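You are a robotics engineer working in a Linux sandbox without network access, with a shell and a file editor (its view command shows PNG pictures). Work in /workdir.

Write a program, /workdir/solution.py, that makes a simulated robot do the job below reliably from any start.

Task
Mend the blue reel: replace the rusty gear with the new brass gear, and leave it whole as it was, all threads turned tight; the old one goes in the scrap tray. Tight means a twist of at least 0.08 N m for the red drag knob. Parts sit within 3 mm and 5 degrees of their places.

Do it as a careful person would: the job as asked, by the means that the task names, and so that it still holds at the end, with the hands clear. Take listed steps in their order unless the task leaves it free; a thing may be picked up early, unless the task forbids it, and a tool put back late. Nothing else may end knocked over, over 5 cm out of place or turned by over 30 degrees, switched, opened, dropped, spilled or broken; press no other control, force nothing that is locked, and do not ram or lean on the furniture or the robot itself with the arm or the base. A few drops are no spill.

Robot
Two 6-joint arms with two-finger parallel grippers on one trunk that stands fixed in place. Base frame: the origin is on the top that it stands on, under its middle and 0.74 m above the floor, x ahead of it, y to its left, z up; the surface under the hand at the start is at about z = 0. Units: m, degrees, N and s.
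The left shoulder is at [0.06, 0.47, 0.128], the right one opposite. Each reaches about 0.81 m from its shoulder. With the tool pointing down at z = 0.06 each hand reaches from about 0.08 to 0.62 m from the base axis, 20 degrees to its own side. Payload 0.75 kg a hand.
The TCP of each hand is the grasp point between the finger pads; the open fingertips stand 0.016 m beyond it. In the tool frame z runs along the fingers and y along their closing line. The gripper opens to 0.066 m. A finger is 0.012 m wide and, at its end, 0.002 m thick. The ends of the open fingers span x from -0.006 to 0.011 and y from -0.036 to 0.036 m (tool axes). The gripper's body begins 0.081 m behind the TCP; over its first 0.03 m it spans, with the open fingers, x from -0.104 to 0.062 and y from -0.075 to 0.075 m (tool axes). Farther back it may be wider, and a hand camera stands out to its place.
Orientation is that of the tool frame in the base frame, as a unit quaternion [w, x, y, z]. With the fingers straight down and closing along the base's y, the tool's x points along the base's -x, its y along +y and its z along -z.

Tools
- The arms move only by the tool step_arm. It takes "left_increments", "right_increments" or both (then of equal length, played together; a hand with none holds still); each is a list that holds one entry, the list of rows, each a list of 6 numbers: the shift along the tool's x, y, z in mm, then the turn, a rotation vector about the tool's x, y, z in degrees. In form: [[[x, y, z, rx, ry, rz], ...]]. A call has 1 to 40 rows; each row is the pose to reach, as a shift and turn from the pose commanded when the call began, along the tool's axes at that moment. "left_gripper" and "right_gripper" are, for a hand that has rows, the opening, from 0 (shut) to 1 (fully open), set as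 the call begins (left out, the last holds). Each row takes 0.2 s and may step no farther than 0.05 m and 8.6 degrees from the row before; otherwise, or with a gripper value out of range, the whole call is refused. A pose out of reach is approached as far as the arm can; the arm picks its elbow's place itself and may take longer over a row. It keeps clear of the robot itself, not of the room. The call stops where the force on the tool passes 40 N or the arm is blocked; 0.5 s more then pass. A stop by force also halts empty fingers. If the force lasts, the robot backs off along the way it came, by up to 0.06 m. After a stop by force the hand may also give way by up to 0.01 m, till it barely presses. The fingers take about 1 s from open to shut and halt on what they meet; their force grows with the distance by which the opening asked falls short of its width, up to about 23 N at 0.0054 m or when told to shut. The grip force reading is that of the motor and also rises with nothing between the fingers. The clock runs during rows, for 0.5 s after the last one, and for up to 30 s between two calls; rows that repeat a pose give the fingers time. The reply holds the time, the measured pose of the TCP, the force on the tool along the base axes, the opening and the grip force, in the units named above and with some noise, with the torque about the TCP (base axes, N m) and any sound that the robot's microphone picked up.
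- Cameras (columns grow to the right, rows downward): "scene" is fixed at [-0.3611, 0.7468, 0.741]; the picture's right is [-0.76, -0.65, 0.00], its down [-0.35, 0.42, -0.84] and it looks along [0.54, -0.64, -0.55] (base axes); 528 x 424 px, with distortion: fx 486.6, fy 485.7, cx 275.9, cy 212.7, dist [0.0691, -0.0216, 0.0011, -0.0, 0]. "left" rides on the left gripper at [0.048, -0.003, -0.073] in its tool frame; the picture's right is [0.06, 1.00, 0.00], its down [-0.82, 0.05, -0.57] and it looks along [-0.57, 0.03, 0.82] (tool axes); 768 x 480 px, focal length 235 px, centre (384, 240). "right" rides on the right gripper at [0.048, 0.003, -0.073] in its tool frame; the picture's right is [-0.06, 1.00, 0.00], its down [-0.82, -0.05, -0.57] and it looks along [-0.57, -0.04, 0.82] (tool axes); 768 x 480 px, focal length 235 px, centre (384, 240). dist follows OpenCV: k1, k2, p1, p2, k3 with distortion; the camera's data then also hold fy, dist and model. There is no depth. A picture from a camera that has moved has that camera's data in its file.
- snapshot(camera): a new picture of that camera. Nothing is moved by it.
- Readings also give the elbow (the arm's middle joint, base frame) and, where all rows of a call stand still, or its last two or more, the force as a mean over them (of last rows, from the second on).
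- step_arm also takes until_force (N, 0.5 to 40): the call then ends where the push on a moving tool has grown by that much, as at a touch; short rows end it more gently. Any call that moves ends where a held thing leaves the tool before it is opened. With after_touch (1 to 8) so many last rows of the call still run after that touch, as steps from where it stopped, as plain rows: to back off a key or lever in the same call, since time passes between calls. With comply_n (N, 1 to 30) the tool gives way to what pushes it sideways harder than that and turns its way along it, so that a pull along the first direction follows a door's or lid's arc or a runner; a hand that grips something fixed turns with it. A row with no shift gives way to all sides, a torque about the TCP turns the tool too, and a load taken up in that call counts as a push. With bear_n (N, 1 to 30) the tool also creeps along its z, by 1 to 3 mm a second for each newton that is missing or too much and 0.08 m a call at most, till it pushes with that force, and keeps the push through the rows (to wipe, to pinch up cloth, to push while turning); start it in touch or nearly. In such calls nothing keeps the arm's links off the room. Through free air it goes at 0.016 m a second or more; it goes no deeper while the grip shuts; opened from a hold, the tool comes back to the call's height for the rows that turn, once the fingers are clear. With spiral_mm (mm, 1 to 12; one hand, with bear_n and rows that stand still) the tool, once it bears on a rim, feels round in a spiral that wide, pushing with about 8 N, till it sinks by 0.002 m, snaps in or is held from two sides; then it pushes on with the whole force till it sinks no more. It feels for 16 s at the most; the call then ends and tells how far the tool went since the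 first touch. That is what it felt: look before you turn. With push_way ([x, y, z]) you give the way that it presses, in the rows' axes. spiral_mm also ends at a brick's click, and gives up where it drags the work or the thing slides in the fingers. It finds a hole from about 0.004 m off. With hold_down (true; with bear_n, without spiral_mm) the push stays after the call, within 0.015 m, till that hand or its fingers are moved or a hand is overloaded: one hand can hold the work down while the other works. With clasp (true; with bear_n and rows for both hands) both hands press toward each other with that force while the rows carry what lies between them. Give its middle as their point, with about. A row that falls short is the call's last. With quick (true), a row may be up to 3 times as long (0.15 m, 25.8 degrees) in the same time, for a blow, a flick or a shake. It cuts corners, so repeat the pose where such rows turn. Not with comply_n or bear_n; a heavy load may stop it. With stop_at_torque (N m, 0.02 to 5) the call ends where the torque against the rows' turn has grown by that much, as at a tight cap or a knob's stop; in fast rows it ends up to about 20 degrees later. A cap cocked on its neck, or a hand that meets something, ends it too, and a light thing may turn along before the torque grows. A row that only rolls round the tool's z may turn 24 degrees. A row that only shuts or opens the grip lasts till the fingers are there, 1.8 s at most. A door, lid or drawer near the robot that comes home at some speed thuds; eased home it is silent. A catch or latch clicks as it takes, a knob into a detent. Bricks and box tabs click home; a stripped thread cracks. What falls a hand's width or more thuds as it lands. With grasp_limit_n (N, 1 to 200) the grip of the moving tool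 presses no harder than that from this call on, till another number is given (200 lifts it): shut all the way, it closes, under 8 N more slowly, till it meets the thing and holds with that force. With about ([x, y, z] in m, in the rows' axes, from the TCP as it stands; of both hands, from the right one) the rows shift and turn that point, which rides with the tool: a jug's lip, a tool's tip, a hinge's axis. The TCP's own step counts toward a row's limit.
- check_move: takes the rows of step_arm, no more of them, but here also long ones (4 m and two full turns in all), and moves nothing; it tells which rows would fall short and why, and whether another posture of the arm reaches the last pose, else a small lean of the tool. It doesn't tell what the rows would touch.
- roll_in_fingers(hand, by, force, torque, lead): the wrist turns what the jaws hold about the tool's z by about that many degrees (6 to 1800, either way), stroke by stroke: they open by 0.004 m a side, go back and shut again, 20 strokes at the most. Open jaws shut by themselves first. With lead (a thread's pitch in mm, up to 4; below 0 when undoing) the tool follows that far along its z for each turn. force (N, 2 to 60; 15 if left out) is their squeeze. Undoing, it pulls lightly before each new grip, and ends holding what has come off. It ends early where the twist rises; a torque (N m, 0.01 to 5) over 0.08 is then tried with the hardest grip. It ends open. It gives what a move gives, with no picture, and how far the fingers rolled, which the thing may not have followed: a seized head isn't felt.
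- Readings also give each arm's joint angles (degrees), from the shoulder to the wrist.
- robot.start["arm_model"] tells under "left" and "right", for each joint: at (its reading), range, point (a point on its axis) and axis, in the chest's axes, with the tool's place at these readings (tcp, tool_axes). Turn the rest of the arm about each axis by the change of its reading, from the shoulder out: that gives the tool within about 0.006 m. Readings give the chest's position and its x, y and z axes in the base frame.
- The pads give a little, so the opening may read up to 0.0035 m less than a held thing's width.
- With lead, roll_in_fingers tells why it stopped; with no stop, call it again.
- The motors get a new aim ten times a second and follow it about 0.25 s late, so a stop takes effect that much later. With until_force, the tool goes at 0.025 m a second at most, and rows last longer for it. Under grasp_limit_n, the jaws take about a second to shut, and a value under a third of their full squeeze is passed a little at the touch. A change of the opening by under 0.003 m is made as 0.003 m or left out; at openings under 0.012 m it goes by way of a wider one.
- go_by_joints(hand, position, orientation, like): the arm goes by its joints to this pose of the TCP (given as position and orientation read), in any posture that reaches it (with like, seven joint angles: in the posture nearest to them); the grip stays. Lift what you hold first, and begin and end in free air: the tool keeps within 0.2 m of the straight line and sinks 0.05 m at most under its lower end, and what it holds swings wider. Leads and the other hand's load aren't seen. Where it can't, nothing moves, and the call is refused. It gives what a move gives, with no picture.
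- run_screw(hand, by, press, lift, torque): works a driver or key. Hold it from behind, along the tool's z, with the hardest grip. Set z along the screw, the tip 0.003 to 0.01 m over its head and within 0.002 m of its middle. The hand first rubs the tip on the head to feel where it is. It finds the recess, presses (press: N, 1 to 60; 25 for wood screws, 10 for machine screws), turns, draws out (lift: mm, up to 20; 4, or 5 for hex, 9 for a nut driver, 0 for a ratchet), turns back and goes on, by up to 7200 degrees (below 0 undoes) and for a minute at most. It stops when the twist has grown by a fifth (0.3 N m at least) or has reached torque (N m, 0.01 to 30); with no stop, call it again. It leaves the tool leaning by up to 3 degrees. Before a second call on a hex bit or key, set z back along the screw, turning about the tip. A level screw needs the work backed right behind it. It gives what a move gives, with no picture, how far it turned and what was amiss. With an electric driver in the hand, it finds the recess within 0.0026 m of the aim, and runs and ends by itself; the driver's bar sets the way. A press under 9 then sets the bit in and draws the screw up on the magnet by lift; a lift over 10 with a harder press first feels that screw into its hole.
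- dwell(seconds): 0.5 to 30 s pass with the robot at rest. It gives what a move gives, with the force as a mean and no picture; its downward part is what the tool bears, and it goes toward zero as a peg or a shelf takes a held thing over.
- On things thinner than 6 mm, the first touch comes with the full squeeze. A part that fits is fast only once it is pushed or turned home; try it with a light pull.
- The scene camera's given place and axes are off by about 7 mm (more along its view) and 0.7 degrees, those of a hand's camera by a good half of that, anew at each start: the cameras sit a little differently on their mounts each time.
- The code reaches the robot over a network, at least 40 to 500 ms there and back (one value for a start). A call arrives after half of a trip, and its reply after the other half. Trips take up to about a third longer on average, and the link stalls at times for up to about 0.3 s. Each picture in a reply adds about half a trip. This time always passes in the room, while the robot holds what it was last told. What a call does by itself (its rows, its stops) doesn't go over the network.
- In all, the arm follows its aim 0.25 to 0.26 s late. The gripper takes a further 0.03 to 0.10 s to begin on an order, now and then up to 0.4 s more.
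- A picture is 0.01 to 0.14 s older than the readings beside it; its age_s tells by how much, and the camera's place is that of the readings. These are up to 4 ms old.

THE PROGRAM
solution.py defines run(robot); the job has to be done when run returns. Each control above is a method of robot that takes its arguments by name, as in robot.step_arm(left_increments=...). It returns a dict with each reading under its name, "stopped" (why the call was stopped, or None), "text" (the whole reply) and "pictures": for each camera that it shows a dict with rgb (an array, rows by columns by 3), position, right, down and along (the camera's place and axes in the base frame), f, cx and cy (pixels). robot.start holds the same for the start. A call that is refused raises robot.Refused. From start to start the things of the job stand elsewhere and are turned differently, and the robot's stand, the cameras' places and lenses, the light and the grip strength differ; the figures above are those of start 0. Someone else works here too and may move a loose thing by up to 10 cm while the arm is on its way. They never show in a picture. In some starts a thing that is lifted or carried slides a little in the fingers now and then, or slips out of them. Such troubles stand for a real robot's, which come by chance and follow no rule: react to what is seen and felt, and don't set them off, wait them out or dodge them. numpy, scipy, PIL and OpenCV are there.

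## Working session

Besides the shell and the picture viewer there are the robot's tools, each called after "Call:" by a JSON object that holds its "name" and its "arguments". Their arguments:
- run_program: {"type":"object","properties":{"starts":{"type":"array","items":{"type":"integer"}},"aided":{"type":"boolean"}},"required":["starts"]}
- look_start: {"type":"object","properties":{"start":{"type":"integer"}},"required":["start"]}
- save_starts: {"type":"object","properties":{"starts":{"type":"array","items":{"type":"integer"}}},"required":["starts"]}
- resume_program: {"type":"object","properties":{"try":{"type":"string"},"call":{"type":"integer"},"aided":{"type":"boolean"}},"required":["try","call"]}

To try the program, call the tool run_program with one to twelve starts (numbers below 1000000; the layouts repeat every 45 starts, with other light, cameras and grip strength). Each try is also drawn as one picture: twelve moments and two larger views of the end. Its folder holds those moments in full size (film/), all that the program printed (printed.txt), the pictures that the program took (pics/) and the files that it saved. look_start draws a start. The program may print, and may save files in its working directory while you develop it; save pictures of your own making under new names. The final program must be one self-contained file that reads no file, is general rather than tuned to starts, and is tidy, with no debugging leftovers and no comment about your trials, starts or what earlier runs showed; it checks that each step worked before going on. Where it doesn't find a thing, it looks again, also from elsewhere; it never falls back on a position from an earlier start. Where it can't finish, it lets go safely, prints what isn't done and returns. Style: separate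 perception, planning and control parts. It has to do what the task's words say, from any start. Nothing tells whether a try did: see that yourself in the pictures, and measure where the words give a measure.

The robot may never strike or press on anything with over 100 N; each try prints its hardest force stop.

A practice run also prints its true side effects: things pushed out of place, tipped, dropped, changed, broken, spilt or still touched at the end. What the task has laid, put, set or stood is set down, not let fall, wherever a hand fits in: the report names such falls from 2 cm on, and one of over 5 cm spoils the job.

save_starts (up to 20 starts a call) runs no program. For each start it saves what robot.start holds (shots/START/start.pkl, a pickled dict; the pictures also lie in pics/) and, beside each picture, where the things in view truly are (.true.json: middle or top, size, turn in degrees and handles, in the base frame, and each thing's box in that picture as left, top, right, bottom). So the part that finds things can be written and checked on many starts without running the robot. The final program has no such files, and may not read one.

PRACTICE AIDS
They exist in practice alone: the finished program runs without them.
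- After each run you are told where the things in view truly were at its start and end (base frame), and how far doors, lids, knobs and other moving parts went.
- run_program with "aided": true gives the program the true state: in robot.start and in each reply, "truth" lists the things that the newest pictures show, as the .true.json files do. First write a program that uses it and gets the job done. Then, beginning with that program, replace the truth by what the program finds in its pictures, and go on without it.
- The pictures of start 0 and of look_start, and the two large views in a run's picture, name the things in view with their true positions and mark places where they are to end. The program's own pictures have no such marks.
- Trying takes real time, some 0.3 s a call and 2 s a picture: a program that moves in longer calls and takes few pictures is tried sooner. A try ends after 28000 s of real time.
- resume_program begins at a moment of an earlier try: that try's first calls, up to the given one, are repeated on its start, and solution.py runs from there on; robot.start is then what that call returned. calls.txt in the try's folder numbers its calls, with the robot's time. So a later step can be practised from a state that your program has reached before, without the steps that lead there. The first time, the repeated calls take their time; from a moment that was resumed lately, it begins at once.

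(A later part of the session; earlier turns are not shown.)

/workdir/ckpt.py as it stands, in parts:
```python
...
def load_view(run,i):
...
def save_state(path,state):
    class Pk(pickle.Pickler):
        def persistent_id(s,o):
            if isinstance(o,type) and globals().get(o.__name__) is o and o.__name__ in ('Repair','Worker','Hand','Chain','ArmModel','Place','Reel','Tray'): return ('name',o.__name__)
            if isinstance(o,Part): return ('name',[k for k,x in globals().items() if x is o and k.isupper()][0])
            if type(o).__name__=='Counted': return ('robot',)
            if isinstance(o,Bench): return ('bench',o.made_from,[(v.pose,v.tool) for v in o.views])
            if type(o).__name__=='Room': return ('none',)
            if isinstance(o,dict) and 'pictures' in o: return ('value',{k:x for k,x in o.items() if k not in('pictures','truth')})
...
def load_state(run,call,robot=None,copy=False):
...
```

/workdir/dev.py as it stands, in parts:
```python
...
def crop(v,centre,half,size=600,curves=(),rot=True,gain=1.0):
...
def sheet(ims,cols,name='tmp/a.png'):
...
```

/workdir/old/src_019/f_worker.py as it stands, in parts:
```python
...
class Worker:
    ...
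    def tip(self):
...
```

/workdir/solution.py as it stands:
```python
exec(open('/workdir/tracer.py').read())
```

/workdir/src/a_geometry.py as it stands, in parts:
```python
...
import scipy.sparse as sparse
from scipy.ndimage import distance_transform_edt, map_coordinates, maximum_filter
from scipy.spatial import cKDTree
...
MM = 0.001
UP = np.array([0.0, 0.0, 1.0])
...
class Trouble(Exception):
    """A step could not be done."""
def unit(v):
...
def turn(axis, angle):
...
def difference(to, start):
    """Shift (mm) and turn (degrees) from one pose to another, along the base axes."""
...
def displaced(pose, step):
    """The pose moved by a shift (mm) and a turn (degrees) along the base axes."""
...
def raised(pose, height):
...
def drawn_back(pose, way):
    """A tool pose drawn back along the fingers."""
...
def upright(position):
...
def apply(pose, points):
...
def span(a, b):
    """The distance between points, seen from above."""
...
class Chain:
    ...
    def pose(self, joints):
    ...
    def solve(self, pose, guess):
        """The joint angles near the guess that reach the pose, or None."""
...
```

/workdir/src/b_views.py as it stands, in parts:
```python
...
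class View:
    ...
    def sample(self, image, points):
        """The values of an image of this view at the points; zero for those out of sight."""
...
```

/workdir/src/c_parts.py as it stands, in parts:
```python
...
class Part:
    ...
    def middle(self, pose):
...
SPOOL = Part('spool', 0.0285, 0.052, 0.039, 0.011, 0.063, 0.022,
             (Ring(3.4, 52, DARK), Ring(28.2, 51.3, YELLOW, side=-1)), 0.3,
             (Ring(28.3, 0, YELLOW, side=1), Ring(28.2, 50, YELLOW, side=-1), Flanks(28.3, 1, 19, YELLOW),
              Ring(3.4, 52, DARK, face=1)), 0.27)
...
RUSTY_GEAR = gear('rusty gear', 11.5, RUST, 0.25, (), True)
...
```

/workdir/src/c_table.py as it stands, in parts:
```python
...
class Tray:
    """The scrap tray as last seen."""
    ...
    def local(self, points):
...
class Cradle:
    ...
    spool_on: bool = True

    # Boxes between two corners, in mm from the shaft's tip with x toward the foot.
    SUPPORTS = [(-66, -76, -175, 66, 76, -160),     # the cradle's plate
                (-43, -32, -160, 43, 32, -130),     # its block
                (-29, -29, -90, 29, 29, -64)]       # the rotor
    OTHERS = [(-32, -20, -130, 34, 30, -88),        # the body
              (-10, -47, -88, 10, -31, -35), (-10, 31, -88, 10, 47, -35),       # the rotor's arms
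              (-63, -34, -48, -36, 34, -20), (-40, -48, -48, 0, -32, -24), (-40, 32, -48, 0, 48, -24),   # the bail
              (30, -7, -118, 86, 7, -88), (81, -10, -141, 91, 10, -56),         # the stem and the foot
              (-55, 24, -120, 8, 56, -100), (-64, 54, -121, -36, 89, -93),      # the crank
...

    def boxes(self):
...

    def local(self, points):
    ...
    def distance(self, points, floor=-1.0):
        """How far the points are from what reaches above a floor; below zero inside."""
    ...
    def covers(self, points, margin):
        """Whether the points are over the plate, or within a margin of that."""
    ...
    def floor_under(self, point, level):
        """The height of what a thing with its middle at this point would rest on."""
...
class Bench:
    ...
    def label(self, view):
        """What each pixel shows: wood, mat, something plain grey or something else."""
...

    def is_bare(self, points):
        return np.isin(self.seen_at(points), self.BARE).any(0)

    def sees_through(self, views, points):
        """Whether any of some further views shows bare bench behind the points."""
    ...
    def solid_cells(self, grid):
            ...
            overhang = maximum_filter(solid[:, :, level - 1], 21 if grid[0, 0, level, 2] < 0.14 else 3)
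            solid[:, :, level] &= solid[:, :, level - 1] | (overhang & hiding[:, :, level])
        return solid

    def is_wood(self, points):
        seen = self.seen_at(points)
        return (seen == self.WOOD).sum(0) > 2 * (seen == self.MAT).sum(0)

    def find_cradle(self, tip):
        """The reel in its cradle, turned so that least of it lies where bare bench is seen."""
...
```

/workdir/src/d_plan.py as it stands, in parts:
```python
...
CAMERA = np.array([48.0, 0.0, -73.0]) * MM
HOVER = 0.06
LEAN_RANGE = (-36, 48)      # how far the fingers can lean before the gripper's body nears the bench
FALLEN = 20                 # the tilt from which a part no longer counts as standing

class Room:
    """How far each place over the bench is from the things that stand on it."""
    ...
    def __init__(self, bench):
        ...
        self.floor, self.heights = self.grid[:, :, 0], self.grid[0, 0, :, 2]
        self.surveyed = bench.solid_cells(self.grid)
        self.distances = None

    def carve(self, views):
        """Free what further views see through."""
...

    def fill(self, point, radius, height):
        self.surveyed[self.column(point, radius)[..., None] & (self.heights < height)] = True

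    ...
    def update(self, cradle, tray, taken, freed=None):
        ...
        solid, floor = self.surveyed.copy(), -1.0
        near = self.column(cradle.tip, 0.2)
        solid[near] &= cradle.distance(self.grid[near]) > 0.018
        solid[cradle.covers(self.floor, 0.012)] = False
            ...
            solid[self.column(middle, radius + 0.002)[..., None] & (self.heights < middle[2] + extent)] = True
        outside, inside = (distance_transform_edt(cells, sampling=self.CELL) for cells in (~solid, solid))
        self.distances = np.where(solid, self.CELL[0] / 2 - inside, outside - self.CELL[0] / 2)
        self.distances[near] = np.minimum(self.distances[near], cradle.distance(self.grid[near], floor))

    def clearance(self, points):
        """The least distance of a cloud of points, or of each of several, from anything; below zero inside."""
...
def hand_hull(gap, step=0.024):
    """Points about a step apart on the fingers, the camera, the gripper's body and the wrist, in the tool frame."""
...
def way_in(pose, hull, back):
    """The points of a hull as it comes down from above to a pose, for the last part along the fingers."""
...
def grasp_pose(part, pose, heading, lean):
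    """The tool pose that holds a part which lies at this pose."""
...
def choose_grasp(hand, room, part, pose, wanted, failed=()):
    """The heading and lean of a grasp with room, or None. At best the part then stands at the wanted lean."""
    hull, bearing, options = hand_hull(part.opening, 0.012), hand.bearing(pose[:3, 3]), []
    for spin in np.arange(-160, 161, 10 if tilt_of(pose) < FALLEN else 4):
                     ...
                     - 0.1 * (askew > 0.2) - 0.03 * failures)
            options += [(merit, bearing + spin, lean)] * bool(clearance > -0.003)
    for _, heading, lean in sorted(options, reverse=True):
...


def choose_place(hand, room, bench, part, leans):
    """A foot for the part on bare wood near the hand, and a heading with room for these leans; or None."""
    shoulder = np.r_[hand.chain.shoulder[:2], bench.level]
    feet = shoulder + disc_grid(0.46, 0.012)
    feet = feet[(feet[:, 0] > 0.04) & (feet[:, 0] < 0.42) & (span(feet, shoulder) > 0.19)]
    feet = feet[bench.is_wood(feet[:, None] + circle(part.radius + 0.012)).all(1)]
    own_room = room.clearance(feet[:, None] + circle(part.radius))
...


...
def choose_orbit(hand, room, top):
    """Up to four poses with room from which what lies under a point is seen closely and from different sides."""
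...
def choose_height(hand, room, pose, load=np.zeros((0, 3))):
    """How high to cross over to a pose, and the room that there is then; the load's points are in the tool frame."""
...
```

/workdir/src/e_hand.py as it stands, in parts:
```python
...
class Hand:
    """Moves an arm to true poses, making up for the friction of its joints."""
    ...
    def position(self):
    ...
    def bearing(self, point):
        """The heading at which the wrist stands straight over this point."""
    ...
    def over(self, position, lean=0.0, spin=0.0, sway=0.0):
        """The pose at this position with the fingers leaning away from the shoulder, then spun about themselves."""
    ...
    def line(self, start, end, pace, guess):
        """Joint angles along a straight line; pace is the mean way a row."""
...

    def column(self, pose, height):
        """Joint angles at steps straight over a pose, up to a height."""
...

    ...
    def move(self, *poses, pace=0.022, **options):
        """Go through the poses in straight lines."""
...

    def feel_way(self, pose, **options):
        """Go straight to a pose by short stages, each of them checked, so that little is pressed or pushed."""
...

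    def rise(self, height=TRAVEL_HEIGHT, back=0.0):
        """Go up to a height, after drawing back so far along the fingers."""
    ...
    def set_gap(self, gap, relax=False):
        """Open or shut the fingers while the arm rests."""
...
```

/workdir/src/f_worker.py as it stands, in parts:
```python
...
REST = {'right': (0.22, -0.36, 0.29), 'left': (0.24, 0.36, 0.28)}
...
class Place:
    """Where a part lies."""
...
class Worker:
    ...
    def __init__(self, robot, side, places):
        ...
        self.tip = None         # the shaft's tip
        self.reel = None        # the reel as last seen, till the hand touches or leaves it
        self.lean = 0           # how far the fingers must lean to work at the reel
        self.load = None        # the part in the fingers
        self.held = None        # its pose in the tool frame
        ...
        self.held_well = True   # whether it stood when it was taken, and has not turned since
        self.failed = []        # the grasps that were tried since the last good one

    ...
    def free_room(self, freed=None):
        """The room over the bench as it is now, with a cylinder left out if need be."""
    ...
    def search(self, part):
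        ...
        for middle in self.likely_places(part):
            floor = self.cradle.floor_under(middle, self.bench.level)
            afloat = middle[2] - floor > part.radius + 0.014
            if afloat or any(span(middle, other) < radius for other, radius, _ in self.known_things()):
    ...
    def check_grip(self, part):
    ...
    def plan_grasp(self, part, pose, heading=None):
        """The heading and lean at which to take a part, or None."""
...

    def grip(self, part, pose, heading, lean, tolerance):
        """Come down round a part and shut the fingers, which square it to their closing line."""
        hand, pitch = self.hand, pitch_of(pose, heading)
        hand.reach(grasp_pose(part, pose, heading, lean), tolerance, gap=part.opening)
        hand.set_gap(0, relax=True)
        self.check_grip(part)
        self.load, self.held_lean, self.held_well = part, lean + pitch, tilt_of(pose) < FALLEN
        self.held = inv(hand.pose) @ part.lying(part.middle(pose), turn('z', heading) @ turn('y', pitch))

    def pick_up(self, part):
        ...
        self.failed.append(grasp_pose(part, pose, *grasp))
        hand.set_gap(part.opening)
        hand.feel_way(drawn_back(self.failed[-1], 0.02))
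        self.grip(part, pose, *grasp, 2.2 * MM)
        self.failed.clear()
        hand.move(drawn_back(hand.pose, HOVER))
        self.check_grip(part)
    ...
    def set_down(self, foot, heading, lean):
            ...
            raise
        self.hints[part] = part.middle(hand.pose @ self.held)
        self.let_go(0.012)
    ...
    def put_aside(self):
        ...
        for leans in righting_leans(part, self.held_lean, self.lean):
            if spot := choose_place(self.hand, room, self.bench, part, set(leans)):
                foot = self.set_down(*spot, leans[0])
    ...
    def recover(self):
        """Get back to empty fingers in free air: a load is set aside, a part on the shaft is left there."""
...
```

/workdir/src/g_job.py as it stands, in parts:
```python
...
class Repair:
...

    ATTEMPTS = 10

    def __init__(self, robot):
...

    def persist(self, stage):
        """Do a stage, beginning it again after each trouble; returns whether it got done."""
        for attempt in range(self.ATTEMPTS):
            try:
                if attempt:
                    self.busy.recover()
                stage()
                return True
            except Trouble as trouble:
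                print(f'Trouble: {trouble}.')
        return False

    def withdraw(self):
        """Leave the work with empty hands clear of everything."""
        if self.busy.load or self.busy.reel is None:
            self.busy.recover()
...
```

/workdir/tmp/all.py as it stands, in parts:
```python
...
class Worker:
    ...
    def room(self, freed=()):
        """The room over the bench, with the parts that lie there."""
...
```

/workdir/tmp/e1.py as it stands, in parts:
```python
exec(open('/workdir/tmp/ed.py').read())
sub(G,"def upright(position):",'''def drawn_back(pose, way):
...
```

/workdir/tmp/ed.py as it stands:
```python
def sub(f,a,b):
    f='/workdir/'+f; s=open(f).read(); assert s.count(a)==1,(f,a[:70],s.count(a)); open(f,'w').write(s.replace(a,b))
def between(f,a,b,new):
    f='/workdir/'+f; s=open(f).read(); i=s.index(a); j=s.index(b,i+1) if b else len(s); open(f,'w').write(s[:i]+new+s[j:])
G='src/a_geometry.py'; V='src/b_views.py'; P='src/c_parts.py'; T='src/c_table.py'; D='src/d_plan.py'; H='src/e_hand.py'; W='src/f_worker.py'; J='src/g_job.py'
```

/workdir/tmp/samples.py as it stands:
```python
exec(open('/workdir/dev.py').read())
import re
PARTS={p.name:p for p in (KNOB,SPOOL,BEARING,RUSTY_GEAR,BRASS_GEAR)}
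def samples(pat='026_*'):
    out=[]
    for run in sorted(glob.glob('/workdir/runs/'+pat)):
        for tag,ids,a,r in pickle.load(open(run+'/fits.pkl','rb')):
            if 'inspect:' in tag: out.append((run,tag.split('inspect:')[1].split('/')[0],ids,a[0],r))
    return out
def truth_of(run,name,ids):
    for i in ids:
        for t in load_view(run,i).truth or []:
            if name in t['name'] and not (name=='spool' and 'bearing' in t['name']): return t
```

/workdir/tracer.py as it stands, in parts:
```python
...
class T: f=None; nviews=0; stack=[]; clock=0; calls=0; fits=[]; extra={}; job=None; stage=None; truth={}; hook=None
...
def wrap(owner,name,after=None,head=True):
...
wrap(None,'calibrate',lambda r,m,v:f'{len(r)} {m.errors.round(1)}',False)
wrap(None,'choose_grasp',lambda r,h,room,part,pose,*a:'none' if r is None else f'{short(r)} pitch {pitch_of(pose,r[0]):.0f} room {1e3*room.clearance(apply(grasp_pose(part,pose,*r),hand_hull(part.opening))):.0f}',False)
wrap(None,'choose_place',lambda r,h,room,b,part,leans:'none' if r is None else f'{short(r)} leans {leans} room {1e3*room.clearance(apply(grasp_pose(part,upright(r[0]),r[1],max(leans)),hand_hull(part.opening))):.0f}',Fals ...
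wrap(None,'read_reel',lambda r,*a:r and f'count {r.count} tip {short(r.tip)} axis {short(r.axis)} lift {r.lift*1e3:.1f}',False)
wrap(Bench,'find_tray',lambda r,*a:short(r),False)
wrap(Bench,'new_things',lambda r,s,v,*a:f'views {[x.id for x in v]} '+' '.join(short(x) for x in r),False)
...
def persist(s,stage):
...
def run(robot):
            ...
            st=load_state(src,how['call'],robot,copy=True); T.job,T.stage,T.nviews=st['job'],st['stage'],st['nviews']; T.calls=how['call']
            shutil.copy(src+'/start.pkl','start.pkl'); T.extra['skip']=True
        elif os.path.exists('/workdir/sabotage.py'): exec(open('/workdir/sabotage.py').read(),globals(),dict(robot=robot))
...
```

```bash
cd /workdir; cat > tmp/e2.py <<'EOF'
exec(open('/workdir/tmp/ed.py').read())
between(H,"    def feel_way(self","    def rise(self",'''    def feel_way(self, pose):
        """Go straight to a pose by short stages, so that little is pressed or pushed; returns whether the way was free."""
        start, step = self.pose, difference(pose, self.pose)
        for part in np.linspace(0, 1, int(np.linalg.norm(step[:3]) / 22) + 2)[1:]:
            self.move(displaced(start, step * part), pace=0.01)
            if np.linalg.norm(displaced(start, step * part)[:3, 3] - self.position) > 7 * MM:
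                return False
        return True

''')
sub(W,'''        hand.feel_way(drawn_back(self.failed[-1], 0.02))
''','''        if not hand.feel_way(drawn_back(self.failed[-1], 0.02)):
            raise Trouble(f'something is in the way to the {part.name}')
''')
between(W,"        self.check_grip(part)\n        try:","        self.hints[part] = part.middle(hand.pose @ self.held)",'''        self.failed.append(down)
        if hand.feel_way(raised(down, 0.012)):
            hand.move(down, pace=0.005)
        # If it is borne too soon at a second place as well, it hangs lower in the fingers than was thought.
        if hand.position[2] > down[2, 3] + 0.012 and len(self.failed) < 2:
            raise Trouble(f'something lies where the {part.name} should go')
        self.failed.clear()
''')
sub(W,"# the grasps that were tried since the last good one","# the poses at which taking or setting down has failed since it last worked")
sub(W,"choose_place(self.hand, room, self.bench, part, set(leans))","choose_place(self.hand, room, part, set(leans), self.failed)")
sub(D,"def choose_place(hand, room, bench, part, leans):","def choose_place(hand, room, part, leans, failed=()):")
sub(D,"np.r_[hand.chain.shoulder[:2], bench.level]","np.r_[hand.chain.shoulder[:2], room.bench.level]")
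sub(D,"    feet = feet[bench.is_wood(","    for pose in failed:\n        feet = feet[span(feet, pose[:3, 3]) > 0.08]\n    feet = feet[room.bench.is_wood(")
between(D,"    def fill(self","    def column(self","")
sub(W,'''        self.check_grip(part)
        self.load, self.held_lean, self.held_well''','''        self.check_grip(part)
        self.failed.clear()
        self.load, self.held_lean, self.held_well''')
sub(W,'''        self.grip(part, pose, *grasp, 2.2 * MM)
        self.failed.clear()
''','''        self.grip(part, pose, *grasp, 2.2 * MM)
''')
sub(W,'''            floor = self.cradle.floor_under(middle, self.bench.level)
''','''            floor = self.cradle.floor_under(middle, self.bench.level)
''')
between(J,"    def persist(self","    def withdraw",'''    def persist(self, stage):
        """Do a stage, beginning it again after each trouble unless that keeps coming back; returns whether it got done."""
        troubles = []
        while len(troubles) < self.ATTEMPTS and max(map(troubles.count, troubles), default=0) < self.REPEATS:
            try:
                if troubles:
                    self.busy.recover()
                stage()
                return True
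            except (Trouble, ValueError, cv2.error) as trouble:
                print(f'Trouble: {trouble}.')
                troubles.append(str(trouble))
        return False

''')
sub(J,"    ATTEMPTS = 10\n","    ATTEMPTS, REPEATS = 12, 3\n")
sub('tracer.py',"lambda r,h,room,b,part,leans:","lambda r,h,room,part,leans,*a:")
sub('tracer.py',"room {1e3*room.clearance(apply(grasp_pose(part,pose,*r),hand_hull(part.opening))):.0f}","room {1e3*room.clearance(way_in(grasp_pose(part,pose,*r),hand_hull(part.opening,0.012),HOVER)):.0f}")
sub('tracer.py',"wrap(Bench,'find_tray'","wrap(Bench,'find_cradle',lambda r,*a:r.angle,False)\nwrap(Hand,'feel_way',lambda r,*a:r,False)\nwrap(Bench,'find_tray'")
sub('tracer.py',"            shutil.copy(src","            for w in (T.job.left,T.job.right):\n                if w.bench: w.room=Room(w.bench); w.free_room()\n            shutil.copy(src")
sub('ckpt.py',"'Reel','Tray')","'Reel','Tray','Cradle')")
EOF
python3 tmp/e2.py; cat > tmp/off.py <<'EOF'
exec(open('/workdir/tmp/samples.py').read())
class Stub:
    class Refused(Exception): pass
    def check_move(s,**k): return {'text':''}
def state(run,call=None):
    run='/workdir/runs/'+run
    if call is None: call=max(int(f[:-4]) for f in os.listdir(run+'/ck'))
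    job=load_state(run,call,Stub())['job']
    for w in (job.right,job.left):
        if w.bench:
            w.room=Room(w.bench)
            if not hasattr(w,'cradle'): w.cradle=w.bench.find_cradle(w.tip); w.failed=[]
            w.free_room()
    return job
EOF
cat > tmp/v3.py <<'EOF'
exec(open('/workdir/tmp/off.py').read())
for n in (68,69,70,71,72,73,75,76):
    t=time.time(); job=state(f'027_start{n}',min(c for c in (int(f[:-4]) for f in os.listdir(f'/workdir/runs/027_start{n}/ck')) if c>60)); print(n,job.right.cradle.angle,job.left.cradle.angle,round(time.time()-t,1),end=' | ')
exec(open('/workdir/tmp/v2.py').read().split("if __name__")[0])
print(job.right.cradle.angle,job.left.cradle.angle)
ims=[]
for i in (51,53,54,73,75,42):
    v=VV[i]; w=job.right if v.tag.startswith('right') else job.left; tip=w.tip; cs=[]
    for lo,hi in w.cradle.boxes():
        c=np.array(list(product(*zip(lo,hi))))
        cs.append(np.concatenate([np.linspace(c[a],c[b],int(np.linalg.norm(c[a]-c[b])/0.003)+2) for a in range(8) for b in range(a) if bin(a^b).count('1')==1])@turn('z',w.cradle.angle).T+tip)
    d=np.linalg.norm(v.position-(tip-0.09*UP)); ims.append(crop(v,tip-0.09*UP,235*0.13/d,480,curves=cs,rot=False,gain=1.3))
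sheet(ims,3)
EOF
python3 tmp/v3.py
```

```text
68 356 2 5.8 | 69 358 2 5.9 | 70 358 2 6.0 | 71 358 2 5.6 | 72 356 2 5.6 | 73 2 2 5.3 | 75 358 2 5.7 | 76 358 2 5.9 | 358 2
```

View /workdir/tmp/a.png

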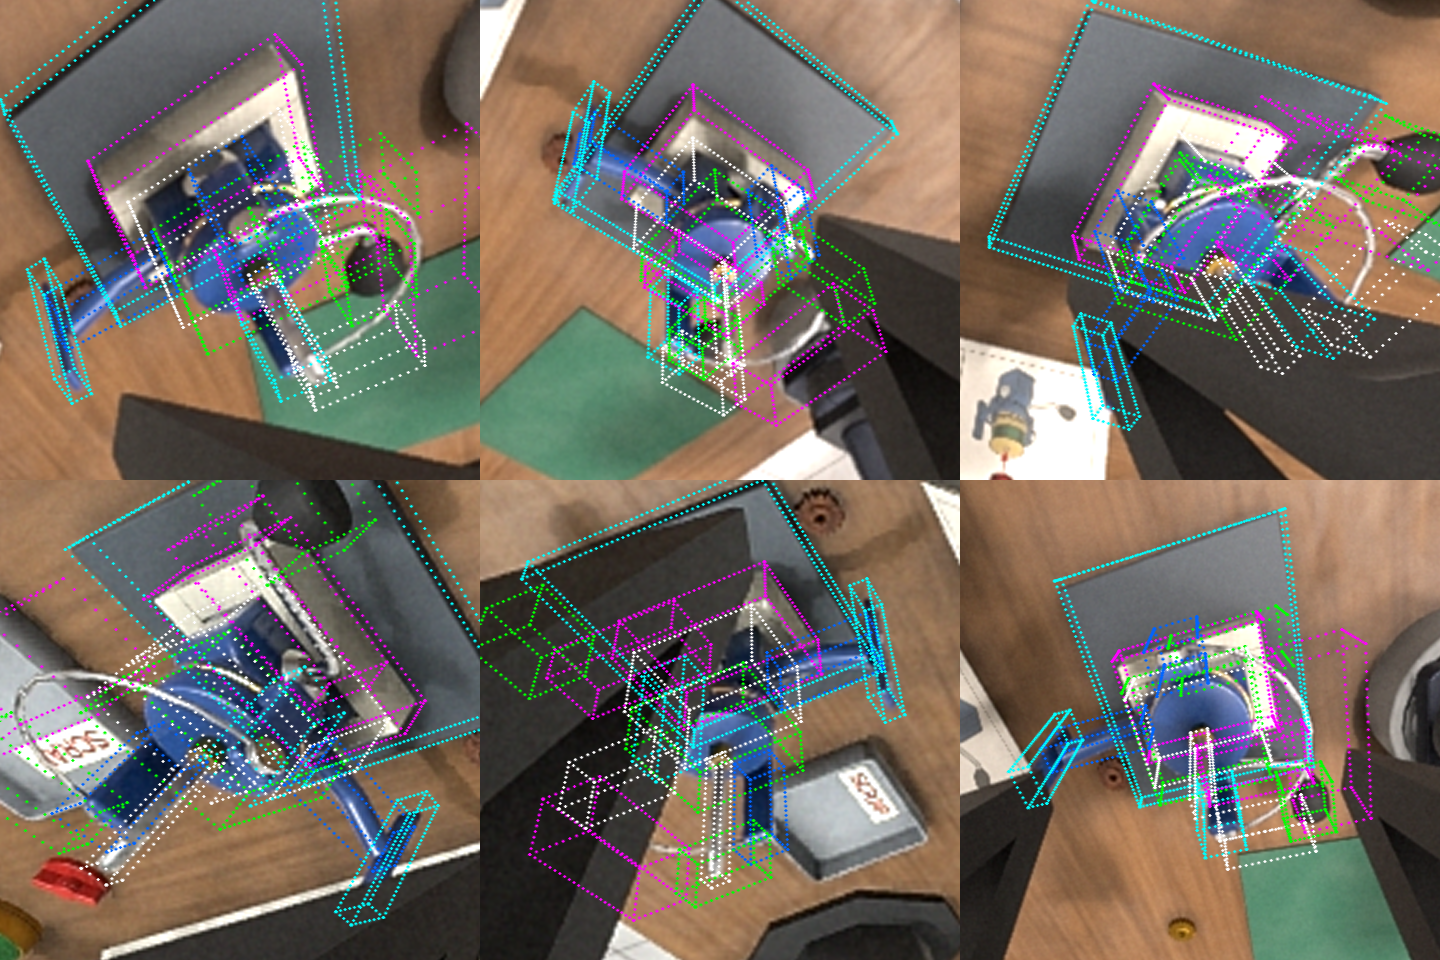

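```bash
cd /workdir; python3 - <<'EOF'
exec(open('/workdir/tmp/ed.py').read())
sub(T,"(-63, -34, -48, -36, 34, -20), (-40, -48, -48, 0, -32, -24), (-40, 32, -48, 0, 48, -24),","(-49, -26, -51, -32, 26, -37), (-40, -46, -51, 0, -24, -37), (-40, 24, -51, 0, 46, -37),")
EOF
cat > tmp/v4.py <<'EOF'
exec(open('/workdir/tmp/off.py').read())
run='/workdir/runs/027_start74'
def parts(w,pose,gap):
    h=hand_hull(gap,0.012); p=apply(pose,h); d=w.cradle.distance(p); k=d.argmin(); print('   model',(d[k]*1e3).round(1),'at',(h[k]*1e3).round(),'rel',(w.cradle.local(p[k])*1e3).round(),'room',(w.room.clearance(p)*1e3).round(1))
for call,side,ids,g,foot in ((317,'left',(86,87,88,89),(-132.5,36),[248.9,5.6,2.3]),(390,'right',(110,111,112,113),(37.97,0),[232.5,-5,1])):
    job=state('027_start74',call); w=getattr(job,side); pose=upright(np.array(foot)*MM); part=RUSTY_GEAR; job.places.pop(part,None)
    w.room.carve([load_view(run,i) for i in ids]); t=time.time(); r=w.plan_grasp(part,pose); print(side,r,time.time()-t)
    if r: parts(w,grasp_pose(part,pose,*r),part.opening); print(w.room.clearance(way_in(grasp_pose(part,pose,*r),hand_hull(part.opening,.012),HOVER)))
    for up in (0,0.007,0.03,0.05,0.07): parts(w,raised(grasp_pose(part,pose,*g),up),part.opening)
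job=state('027_start72',349); w=job.left; w.hand.joints=w.hand.solve(w.hand.over(REST['left'],-10))
t=time.time(); ps=choose_orbit(w.hand,w.free_room(),np.array([.5425,.0167,.02])); print(time.time()-t,[(p[:3,3].round(3),choose_height(w.hand,w.room,p)) for p in ps])
for call,n in ((134,73),(184,75)):
    job=state(f'027_start{n}',min(c for c in (int(f[:-4]) for f in os.listdir(f'/workdir/runs/027_start{n}/ck')) if c>=call)); w=job.right
    if n==75: part=RUSTY_GEAR; pose=job.places.pop(part).pose; print(w.plan_grasp(part,upright(pose[:3,3])))
EOF
python3 tmp/v4.py
```

```text
left (np.float64(-127.8677068050098), 48) 0.6410408020019531
   model -3.8 at [ -4. -24.  16.] rel [  62.   57. -164.] room -1.7
-0.001665180904446883
   model -2.9 at [ -4. -24.  16.] rel [  63.   59. -166.] room -2.1
   model 0.6 at [ -4. -23.  16.] rel [  64.   58. -159.] room -0.3
   model 16.6 at [  9. -24.  16.] rel [  70.   67. -144.] room 7.5
   model 16.6 at [-4. 24. 16.] rel [  97.   25. -116.] room 12.8
   model 16.6 at [-4. 24. 16.] rel [ 97.  25. -96.] room 16.9
right None 0.5357053279876709
   model -6.7 at [ 9. 23. 16.] rel [  57.   60. -168.] room -5.9
   model -6.7 at [ 68.  12. -62.] rel [ 19.  14. -83.] room -6.3
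   model -2.7 at [ 62.  37. -81.] rel [  7.  37. -41.] room -1.6
   model 1.4 at [ 14. -38. -15.] rel [ 92.  10. -87.] room 1.8
   model 1.4 at [ 14. -38. -15.] rel [ 92.  10. -67.] room 1.8
2.4043750762939453 [(array([0.531, 0.027, 0.062]), (np.float64(0.25), np.float64(0.0396617615692514))), (array([0.542, 0.038, 0.06 ]), (np.float64(0.25), np.float64(0.05864442922457756))), (array([0.542, 0.038, 0.06 ]), (np.float64(0.25), np.float64(0.06081126398425333))), (array([0.542, 0.038, 0.06 ]), (np.float64(0.25), np.float64(0.060835129320081865)))]
None
```

```bash
cd /workdir; cat > tmp/e3.py <<'EOF'
exec(open('/workdir/tmp/ed.py').read())
sub(D,"    hull, bearing, options = hand_hull(part.opening, 0.012), hand.bearing(pose[:3, 3]), []","    hull, bearing, options = hand_hull(2 * part.radius + TIGHT_SPARE, 0.012), hand.bearing(pose[:3, 3]), []")
sub(D,"bool(clearance > -0.003)","bool(clearance > -0.0005)")
sub(D,"HOVER = 0.06\n","HOVER = 0.06\nTIGHT_SPARE = 0.009         # by how much the fingers open wider than a part where there is little room\n")
sub(D,"def choose_place(",'''def choose_opening(room, part, grasp):
    """How wide to open the fingers for a grasp."""
    tight = 2 * part.radius + TIGHT_SPARE
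    return min(tight + 2 * max(room.clearance(way_in(grasp, hand_hull(tight, 0.012), HOVER)) - 0.002, 0), part.opening)


def choose_place(''')
sub(W,"    def grip(self, part, pose, heading, lean, tolerance):\n        \"\"\"Come down round a part and shut","    def grip(self, part, pose, heading, lean, tolerance):\n        \"\"\"Come down round a part with the opened fingers and shut")
sub(W,"and shut the fingers, which square it to their closing line.","and shut them, which squares it to their closing line.")
sub(W,"tolerance, gap=part.opening)\n        hand.set_gap(0, relax=True)","tolerance)\n        hand.set_gap(0, relax=True)")
sub(W,"        hand.set_gap(part.opening)\n        if not","        hand.set_gap(choose_opening(self.room, part, self.failed[-1]) if place.inspected else part.opening)\n        if not")
sub(W,"        self.reel = None\n        self.grip(part, upright(foot)","        self.reel = None\n        hand.set_gap(part.opening)\n        self.grip(part, upright(foot)")
sub(T,'''& hiding[:, :, level])
        return solid''','''& hiding[:, :, level])
        if self.board:      # it stands like an easel
            along = unit(np.cross(UP, normal))
            solid |= ((ahead < 0.003) & (grid @ along > min(face @ along) - 0.025) & (grid @ along < max(face @ along) + 0.025)
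                      & (grid[..., 2] < face[:, 2].max() + 0.02) & ~free)
        return solid''')
sub('tracer.py',"hand_hull(part.opening,0.012),HOVER)","hand_hull(2*part.radius+TIGHT_SPARE,0.012),HOVER)")
EOF
python3 tmp/e3.py; cat > tmp/v5.py <<'EOF'
exec(open('/workdir/tmp/off.py').read())
ims=[]
for n in (68,72,74,75):
    job=state(f'027_start{n}',min(c for c in (int(f[:-4]) for f in os.listdir(f'/workdir/runs/027_start{n}/ck')) if c>60))
    for w in (job.right,job.left):
        s=w.room.distances<0; h=(s*w.room.heights).max(-1); im=cv2.applyColorMap((h/0.28*255).astype(np.uint8),cv2.COLORMAP_JET)[...,::-1].copy(); im[h==0]=0
        if w.bench.board:
            for p in w.bench.board[0]: im[int((p[0]+.15)/.006),int((p[1]+.75)/.006)]=255
        ims.append(cv2.resize(im[::-1,::-1],None,fx=2.5,fy=2.5,interpolation=cv2.INTER_NEAREST))
        print(n,w.bench.board and (w.bench.board[0].min(0),w.bench.board[0].max(0)))
sheet(ims,2)
EOF
python3 tmp/v5.py
```

```text
68 (array([ 0.3175, -0.3647,  0.0246]), array([0.4474, 0.0006, 0.2478]))
68 (array([ 0.3082, -0.3736,  0.0209]), array([0.4464, 0.0063, 0.2613]))
72 (array([ 0.3008, -0.3769,  0.0218]), array([ 0.4597, -0.0123,  0.264 ]))
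72 (array([ 0.2891, -0.3702,  0.0202]), array([0.4559, 0.0031, 0.2608]))
74 (array([ 0.297 , -0.3832,  0.0151]), array([ 0.4384, -0.0036,  0.2546]))
74 (array([ 0.3087, -0.3791,  0.0194]), array([0.4514, 0.0019, 0.2647]))
75 (array([ 0.3148, -0.3783,  0.0151]), array([ 0.4539, -0.0075,  0.2583]))
75 (array([ 0.3231, -0.4208,  0.0154]), array([0.4654, 0.004 , 0.2627]))
```

View /workdir/tmp/a.png

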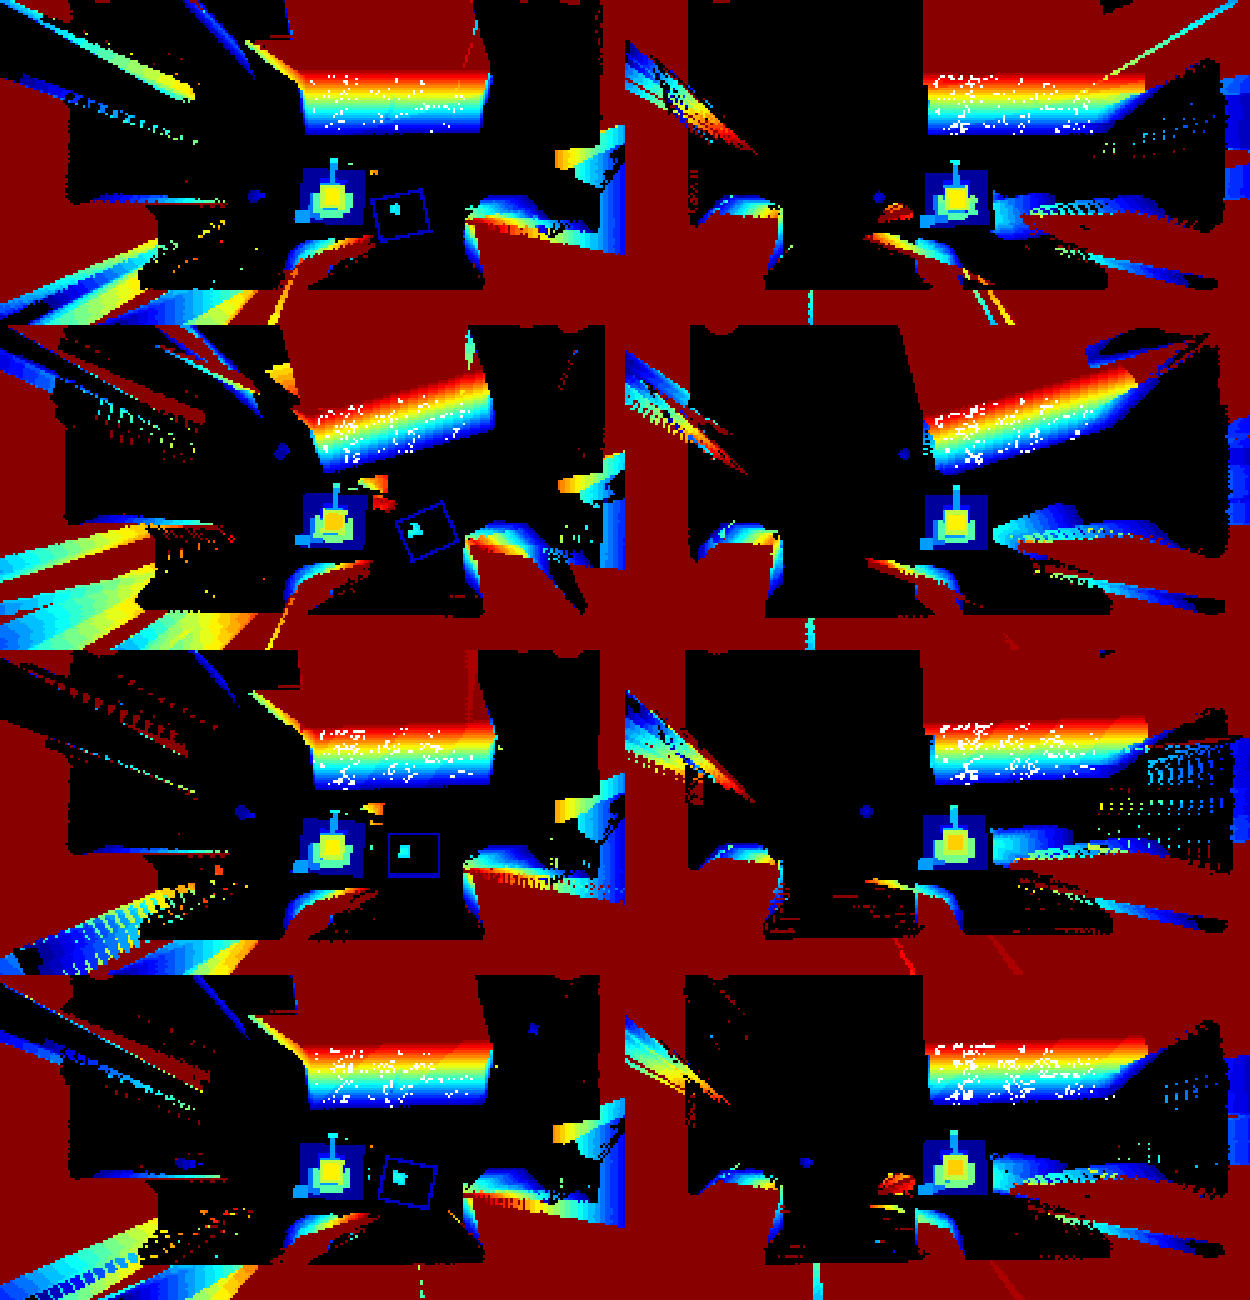

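```bash
cd /workdir; cat > tmp/e4.py <<'EOF'
exec(open('/workdir/tmp/ed.py').read())
between(T,"    def is_bare(self","    def is_wood(self",'''    def sees_through(self, points, views=()):
        """Whether bare bench shows behind the points, in the survey or else in some further views."""
        sights = [(view, self.label(view)) for view in views] or self.sights
        return np.any([np.isin(view.sample(labels, points), self.BARE) for view, labels in sights], 0)

    def solid_cells(self, grid):
        """Which points of a grid (x, y, height) may be filled: by what stands on the bench, and by the leaning board."""
        unseen = ~self.sees_through(grid)
        if not self.board:
            return np.logical_and.accumulate(unseen, 2), np.zeros_like(unseen)
        face, normal = self.board       # no bench shows behind the room over its face
        ahead, along = (grid - face.mean(0)) @ normal, unit(np.cross(UP, normal))
        spanned = np.abs((grid - face.mean(0)) @ along) < np.abs((face - face.mean(0)) @ along).max() + 0.025
        unseen &= ~(spanned & (ahead > 0.006) & (ahead[:, :, :1] < 0.02))
        return np.logical_and.accumulate(unseen, 2), unseen & spanned & (ahead < 0.006)

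''')
sub(G,"from scipy.ndimage import distance_transform_edt, map_coordinates, maximum_filter","from scipy.ndimage import distance_transform_edt, map_coordinates")
between(D,"        self.surveyed = bench.solid_cells","        outside, inside =",'''        self.standing, self.board = bench.solid_cells(self.grid)
        self.distances = None

    def carve(self, views):
        """Free what further views see through, and what is over that."""
        self.standing[self.standing] = ~self.bench.sees_through(self.grid[self.standing], views)
        self.standing = np.logical_and.accumulate(self.standing, 2)

    def column(self, point, radius):
        return span(self.floor, point) < radius

    def update(self, cradle, tray, taken, freed=None):
        """Work out the distances with upright cylinders (middle, radius, extent) added, and one left out with its floor."""
        solid, floor = self.standing.copy(), -1.0
        solid[cradle.covers(self.floor, 0.025)] = False
        if freed:
            middle, radius, extent = freed
            solid[self.column(middle, radius + 0.01)] = False
            floor = middle[2] - extent + 0.005
        if tray:
            beyond = tray.beyond(self.floor)
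            solid[beyond < 0.018] = False
            solid[np.abs(beyond) < 0.004] = self.heights < Tray.HEIGHT
        for middle, radius, extent in taken:
            solid[self.column(middle, radius + 0.002)] |= self.heights < middle[2] + extent
        solid |= self.board
''')
sub(D,"        self.distances[near] =","        near = self.column(cradle.tip, 0.2)\n        self.distances[near] =")
EOF
python3 tmp/e4.py; grep -n "cKDTree\|is_bare\|surveyed" src/*.py; python3 tmp/v5.py >/dev/null
```

```text
src/a_geometry.py:14:from scipy.spatial import cKDTree
```

View /workdir/tmp/a.png

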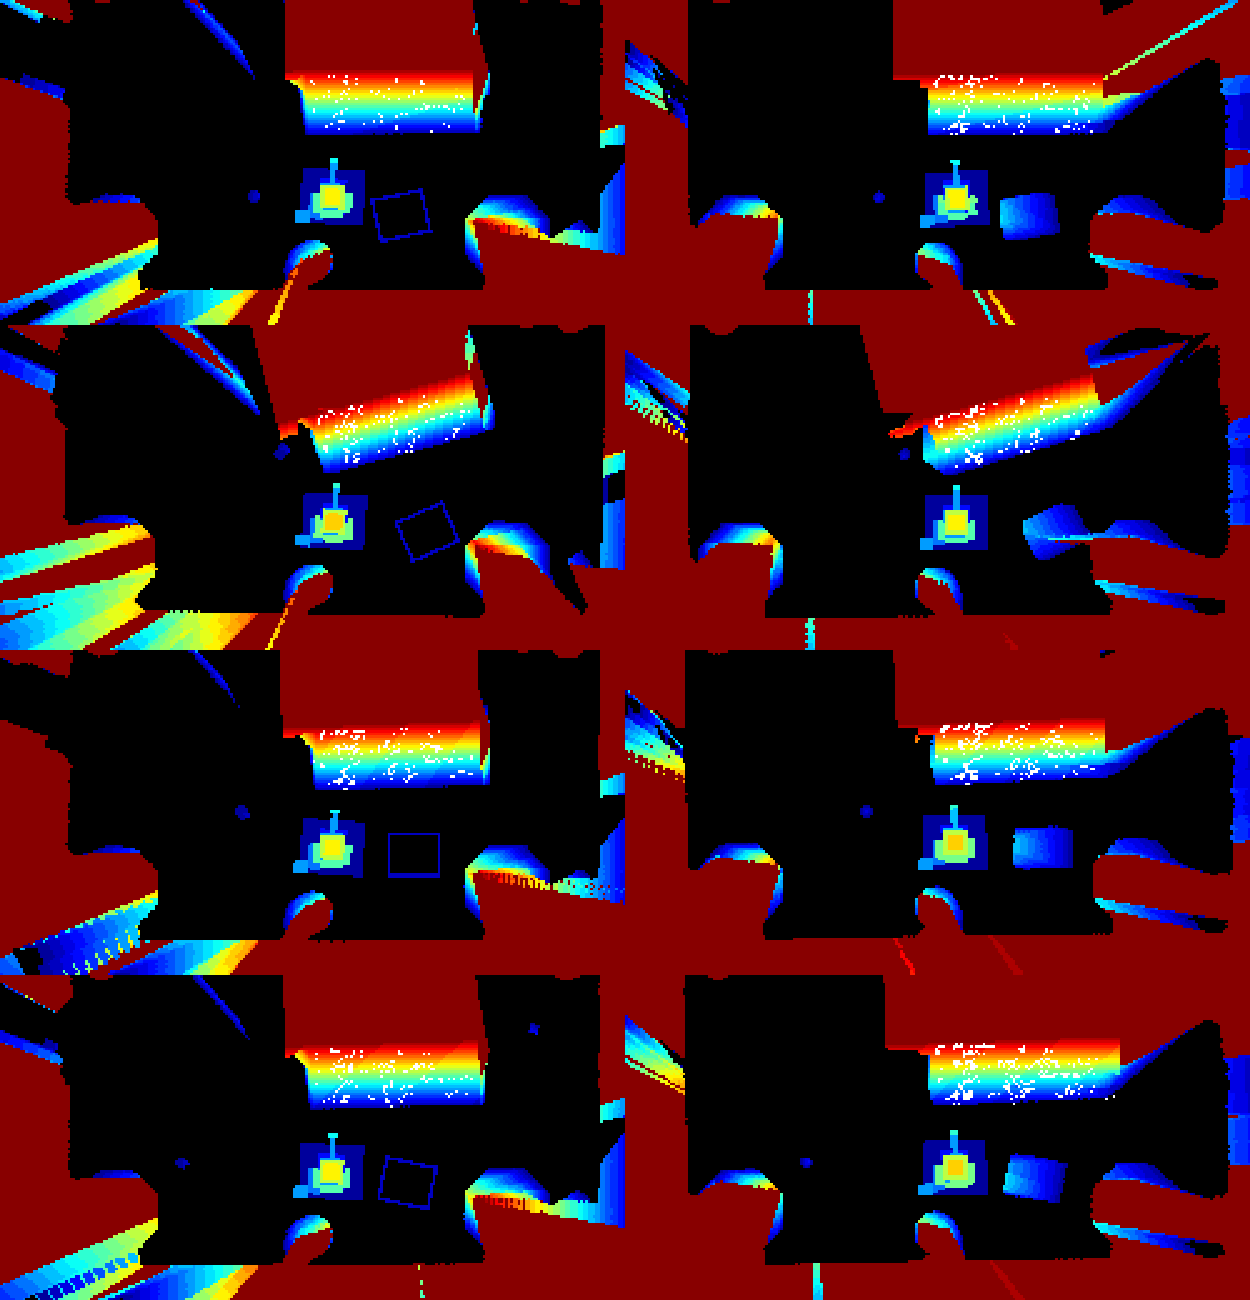

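```bash
cd /workdir; nproc; python3 - <<'EOF'
exec(open('/workdir/tmp/ed.py').read())
sub(G,"from scipy.spatial import cKDTree\n","")
sub(T,"        spanned = np.abs((grid - face.mean(0)) @ along) < np.abs((face - face.mean(0)) @ along).max() + 0.025\n","        spanned = (grid @ along > min(face @ along) - 0.025) & (grid @ along < max(face @ along) + 0.025)\n")
EOF
cat > tmp/cover.py <<'EOF'
import os; os.environ['OMP_NUM_THREADS']=os.environ['OPENBLAS_NUM_THREADS']='1'
exec(open('/workdir/tmp/off.py').read())
from multiprocessing import Pool
n=int(sys.argv[1]); part=PARTS[sys.argv[2]]
job=state(f'027_start{n}',min(c for c in (int(f[:-4]) for f in os.listdir(f'/workdir/runs/027_start{n}/ck')) if c>60))
job.places.clear(); job.places[SPOOL]=Place(upright([0.3,-0.6,0]),'right')
Hand.can_go_to=Hand.can_reach
def cell(xy):
    out=''
    for w in (job.right,job.left):
        p=w.tip+np.r_[xy,0]*MM; p[2]=w.tip[2]-0.12; fl=w.cradle.floor_under(p,w.tip[2]-0.17); pose=upright(np.r_[p[:2],fl]); w.free_room()
        if w.cradle.distance(part.middle(pose),fl+0.005)<part.radius-0.002: return '#'
        g=w.plan_grasp(part,pose)
        if g: return w.hand.side[0] if w.room.clearance(way_in(grasp_pose(part,pose,*g),hand_hull(2*part.radius+TIGHT_SPARE,.012),HOVER))<0.003 else w.hand.side[0].upper()
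    return '.'
xs=[140,120,100,88,79,58,40,20,0,-20,-40,-58,-79,-100,-120]; ys=[130,110,89,68,56,45,20,0,-20,-45,-56,-68,-89,-110,-130]
with Pool(4) as P: r=P.map(cell,[(x,y) for x in xs for y in ys])
print('    ',''.join(f'{y:5}' for y in ys))
for i,x in enumerate(xs): print(f'{x:4}',''.join(f'{c:>5}' for c in r[i*len(ys):(i+1)*len(ys)]))
EOF
time python3 tmp/cover.py 74 'rusty gear'
```

```text
2
       130  110   89   68   56   45   20    0  -20  -45  -56  -68  -89 -110 -130
 140     R    R    R    R    r    L    .    .    .    .    .    .    .    .    .
 120     R    R    R    R    R    R    .    .    .    .    r    r    R    R    R
 100     R    R    R    R    r    r    R    .    r    R    R    R    R    R    R
  88     R    R    R    l    l    l    l    .    r    R    R    R    R    R    R
  79     R    R    R    #    #    #    .    .    .    .    .    .    R    R    R
  58     R    R    L    R    r    r    .    .    .    R    R    R    #    R    R
  40     R    R    L    r    r    L    #    #    #    R    R    R    #    R    R
  20     R    L    L    L    L    l    #    #    #    r    R    R    r    R    r
   0     R    L    L    L    L    .    #    #    #    r    R    R    r    R    R
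 -20     R    L    L    L    l    .    #    #    #    r    R    R    R    R    R
 -40     R    r    #    .    .    .    #    #    #    r    R    R    R    R    R
 -58     R    R    #    l    .    .    .    .    .    R    R    R    R    r    r
 -79     R    L    l    .    .    .    .    .    .    #    #    #    R    R    R
-100     r    L    l    .    .    .    .    .    .    r    r    R    R    R    R
-120     L    L    .    .    .    .    .    .    r    R    R    R    R    R    R
real	2m15.628s
user	4m8.114s
sys	0m10.978s
```

```bash
cd /workdir; python3 tmp/names.py 2>&1 | tail -20; grep -n "inspect" src/*.py tracer.py tmp/samples.py | cut -c1-140
```

```text
undefined set()
unused {None, '_', 'run', '__init__'}
attrs? set()
long [1070] 1976
src/f_worker.py:32:    inspected: bool = False # whether the pose comes from close views
src/f_worker.py:181:                    self.places[part] = Place(pose, self.hand.side, inspected=True)
src/f_worker.py:236:        pose = place.pose if place.inspected else upright(place.pose[:3, 3])
src/f_worker.py:241:        if place.inspected:
src/f_worker.py:247:        hand.set_gap(choose_opening(self.room, part, self.failed[-1]) if place.inspected else part.opening)
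src/f_worker.py:428:            self.places[part] = Place(pose, self.hand.side, inspected=True)
tmp/samples.py:8:            if 'inspect:' in tag: out.append((run,tag.split('inspect:')[1].split('/')[0],ids,a[0],r))
```

```bash
cd /workdir; cat > tmp/v6.py <<'EOF'
import os; os.environ['OMP_NUM_THREADS']=os.environ['OPENBLAS_NUM_THREADS']='1'
exec(open('/workdir/tmp/off.py').read())
rows={}
for run,name,ids,c,r in samples('02[67]_*'):
    t=truth_of(run,name.replace('drag ',''),ids); p=PARTS[name]
    d=np.linalg.norm(p.middle(r[0])[:2]-t['centre'][:2])*1e3 if t and 'centre' in t else 999
    rows.setdefault(name,[[],[]])[int(d<16)].append(round(float(r[1]),2))
for k,(f,t) in rows.items(): print(k,'false',sorted(f)[-8:],'true',sorted(t)[:12])
EOF
python3 tmp/v6.py
```

```text
drag knob false [0.02, 0.04, 0.12, 0.12, 0.14, 0.22] true [0.15, 0.46, 0.46, 0.48, 0.48, 0.48, 0.48, 0.48, 0.48, 0.49, 0.49, 0.49]
spool false [0.1, 0.5, 0.52] true [0.31, 0.34, 0.38, 0.39, 0.4, 0.42, 0.42, 0.42, 0.44, 0.48, 0.5, 0.51]
rusty gear false [0.2, 0.21, 0.22, 0.23, 0.26, 0.26, 0.41, 0.43] true [0.27, 0.39, 0.39, 0.4, 0.4, 0.4, 0.41, 0.41, 0.42, 0.42, 0.43, 0.44]
brass gear false [0.3, 0.44, 0.51, 0.61, 0.61, 0.62, 0.64, 0.64] true [0.34, 0.44, 0.44, 0.48, 0.49, 0.49, 0.52, 0.53, 0.6, 0.61, 0.61, 0.62]
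bearing false [0.29, 0.43] true [0.31, 0.38, 0.44, 0.44]
```

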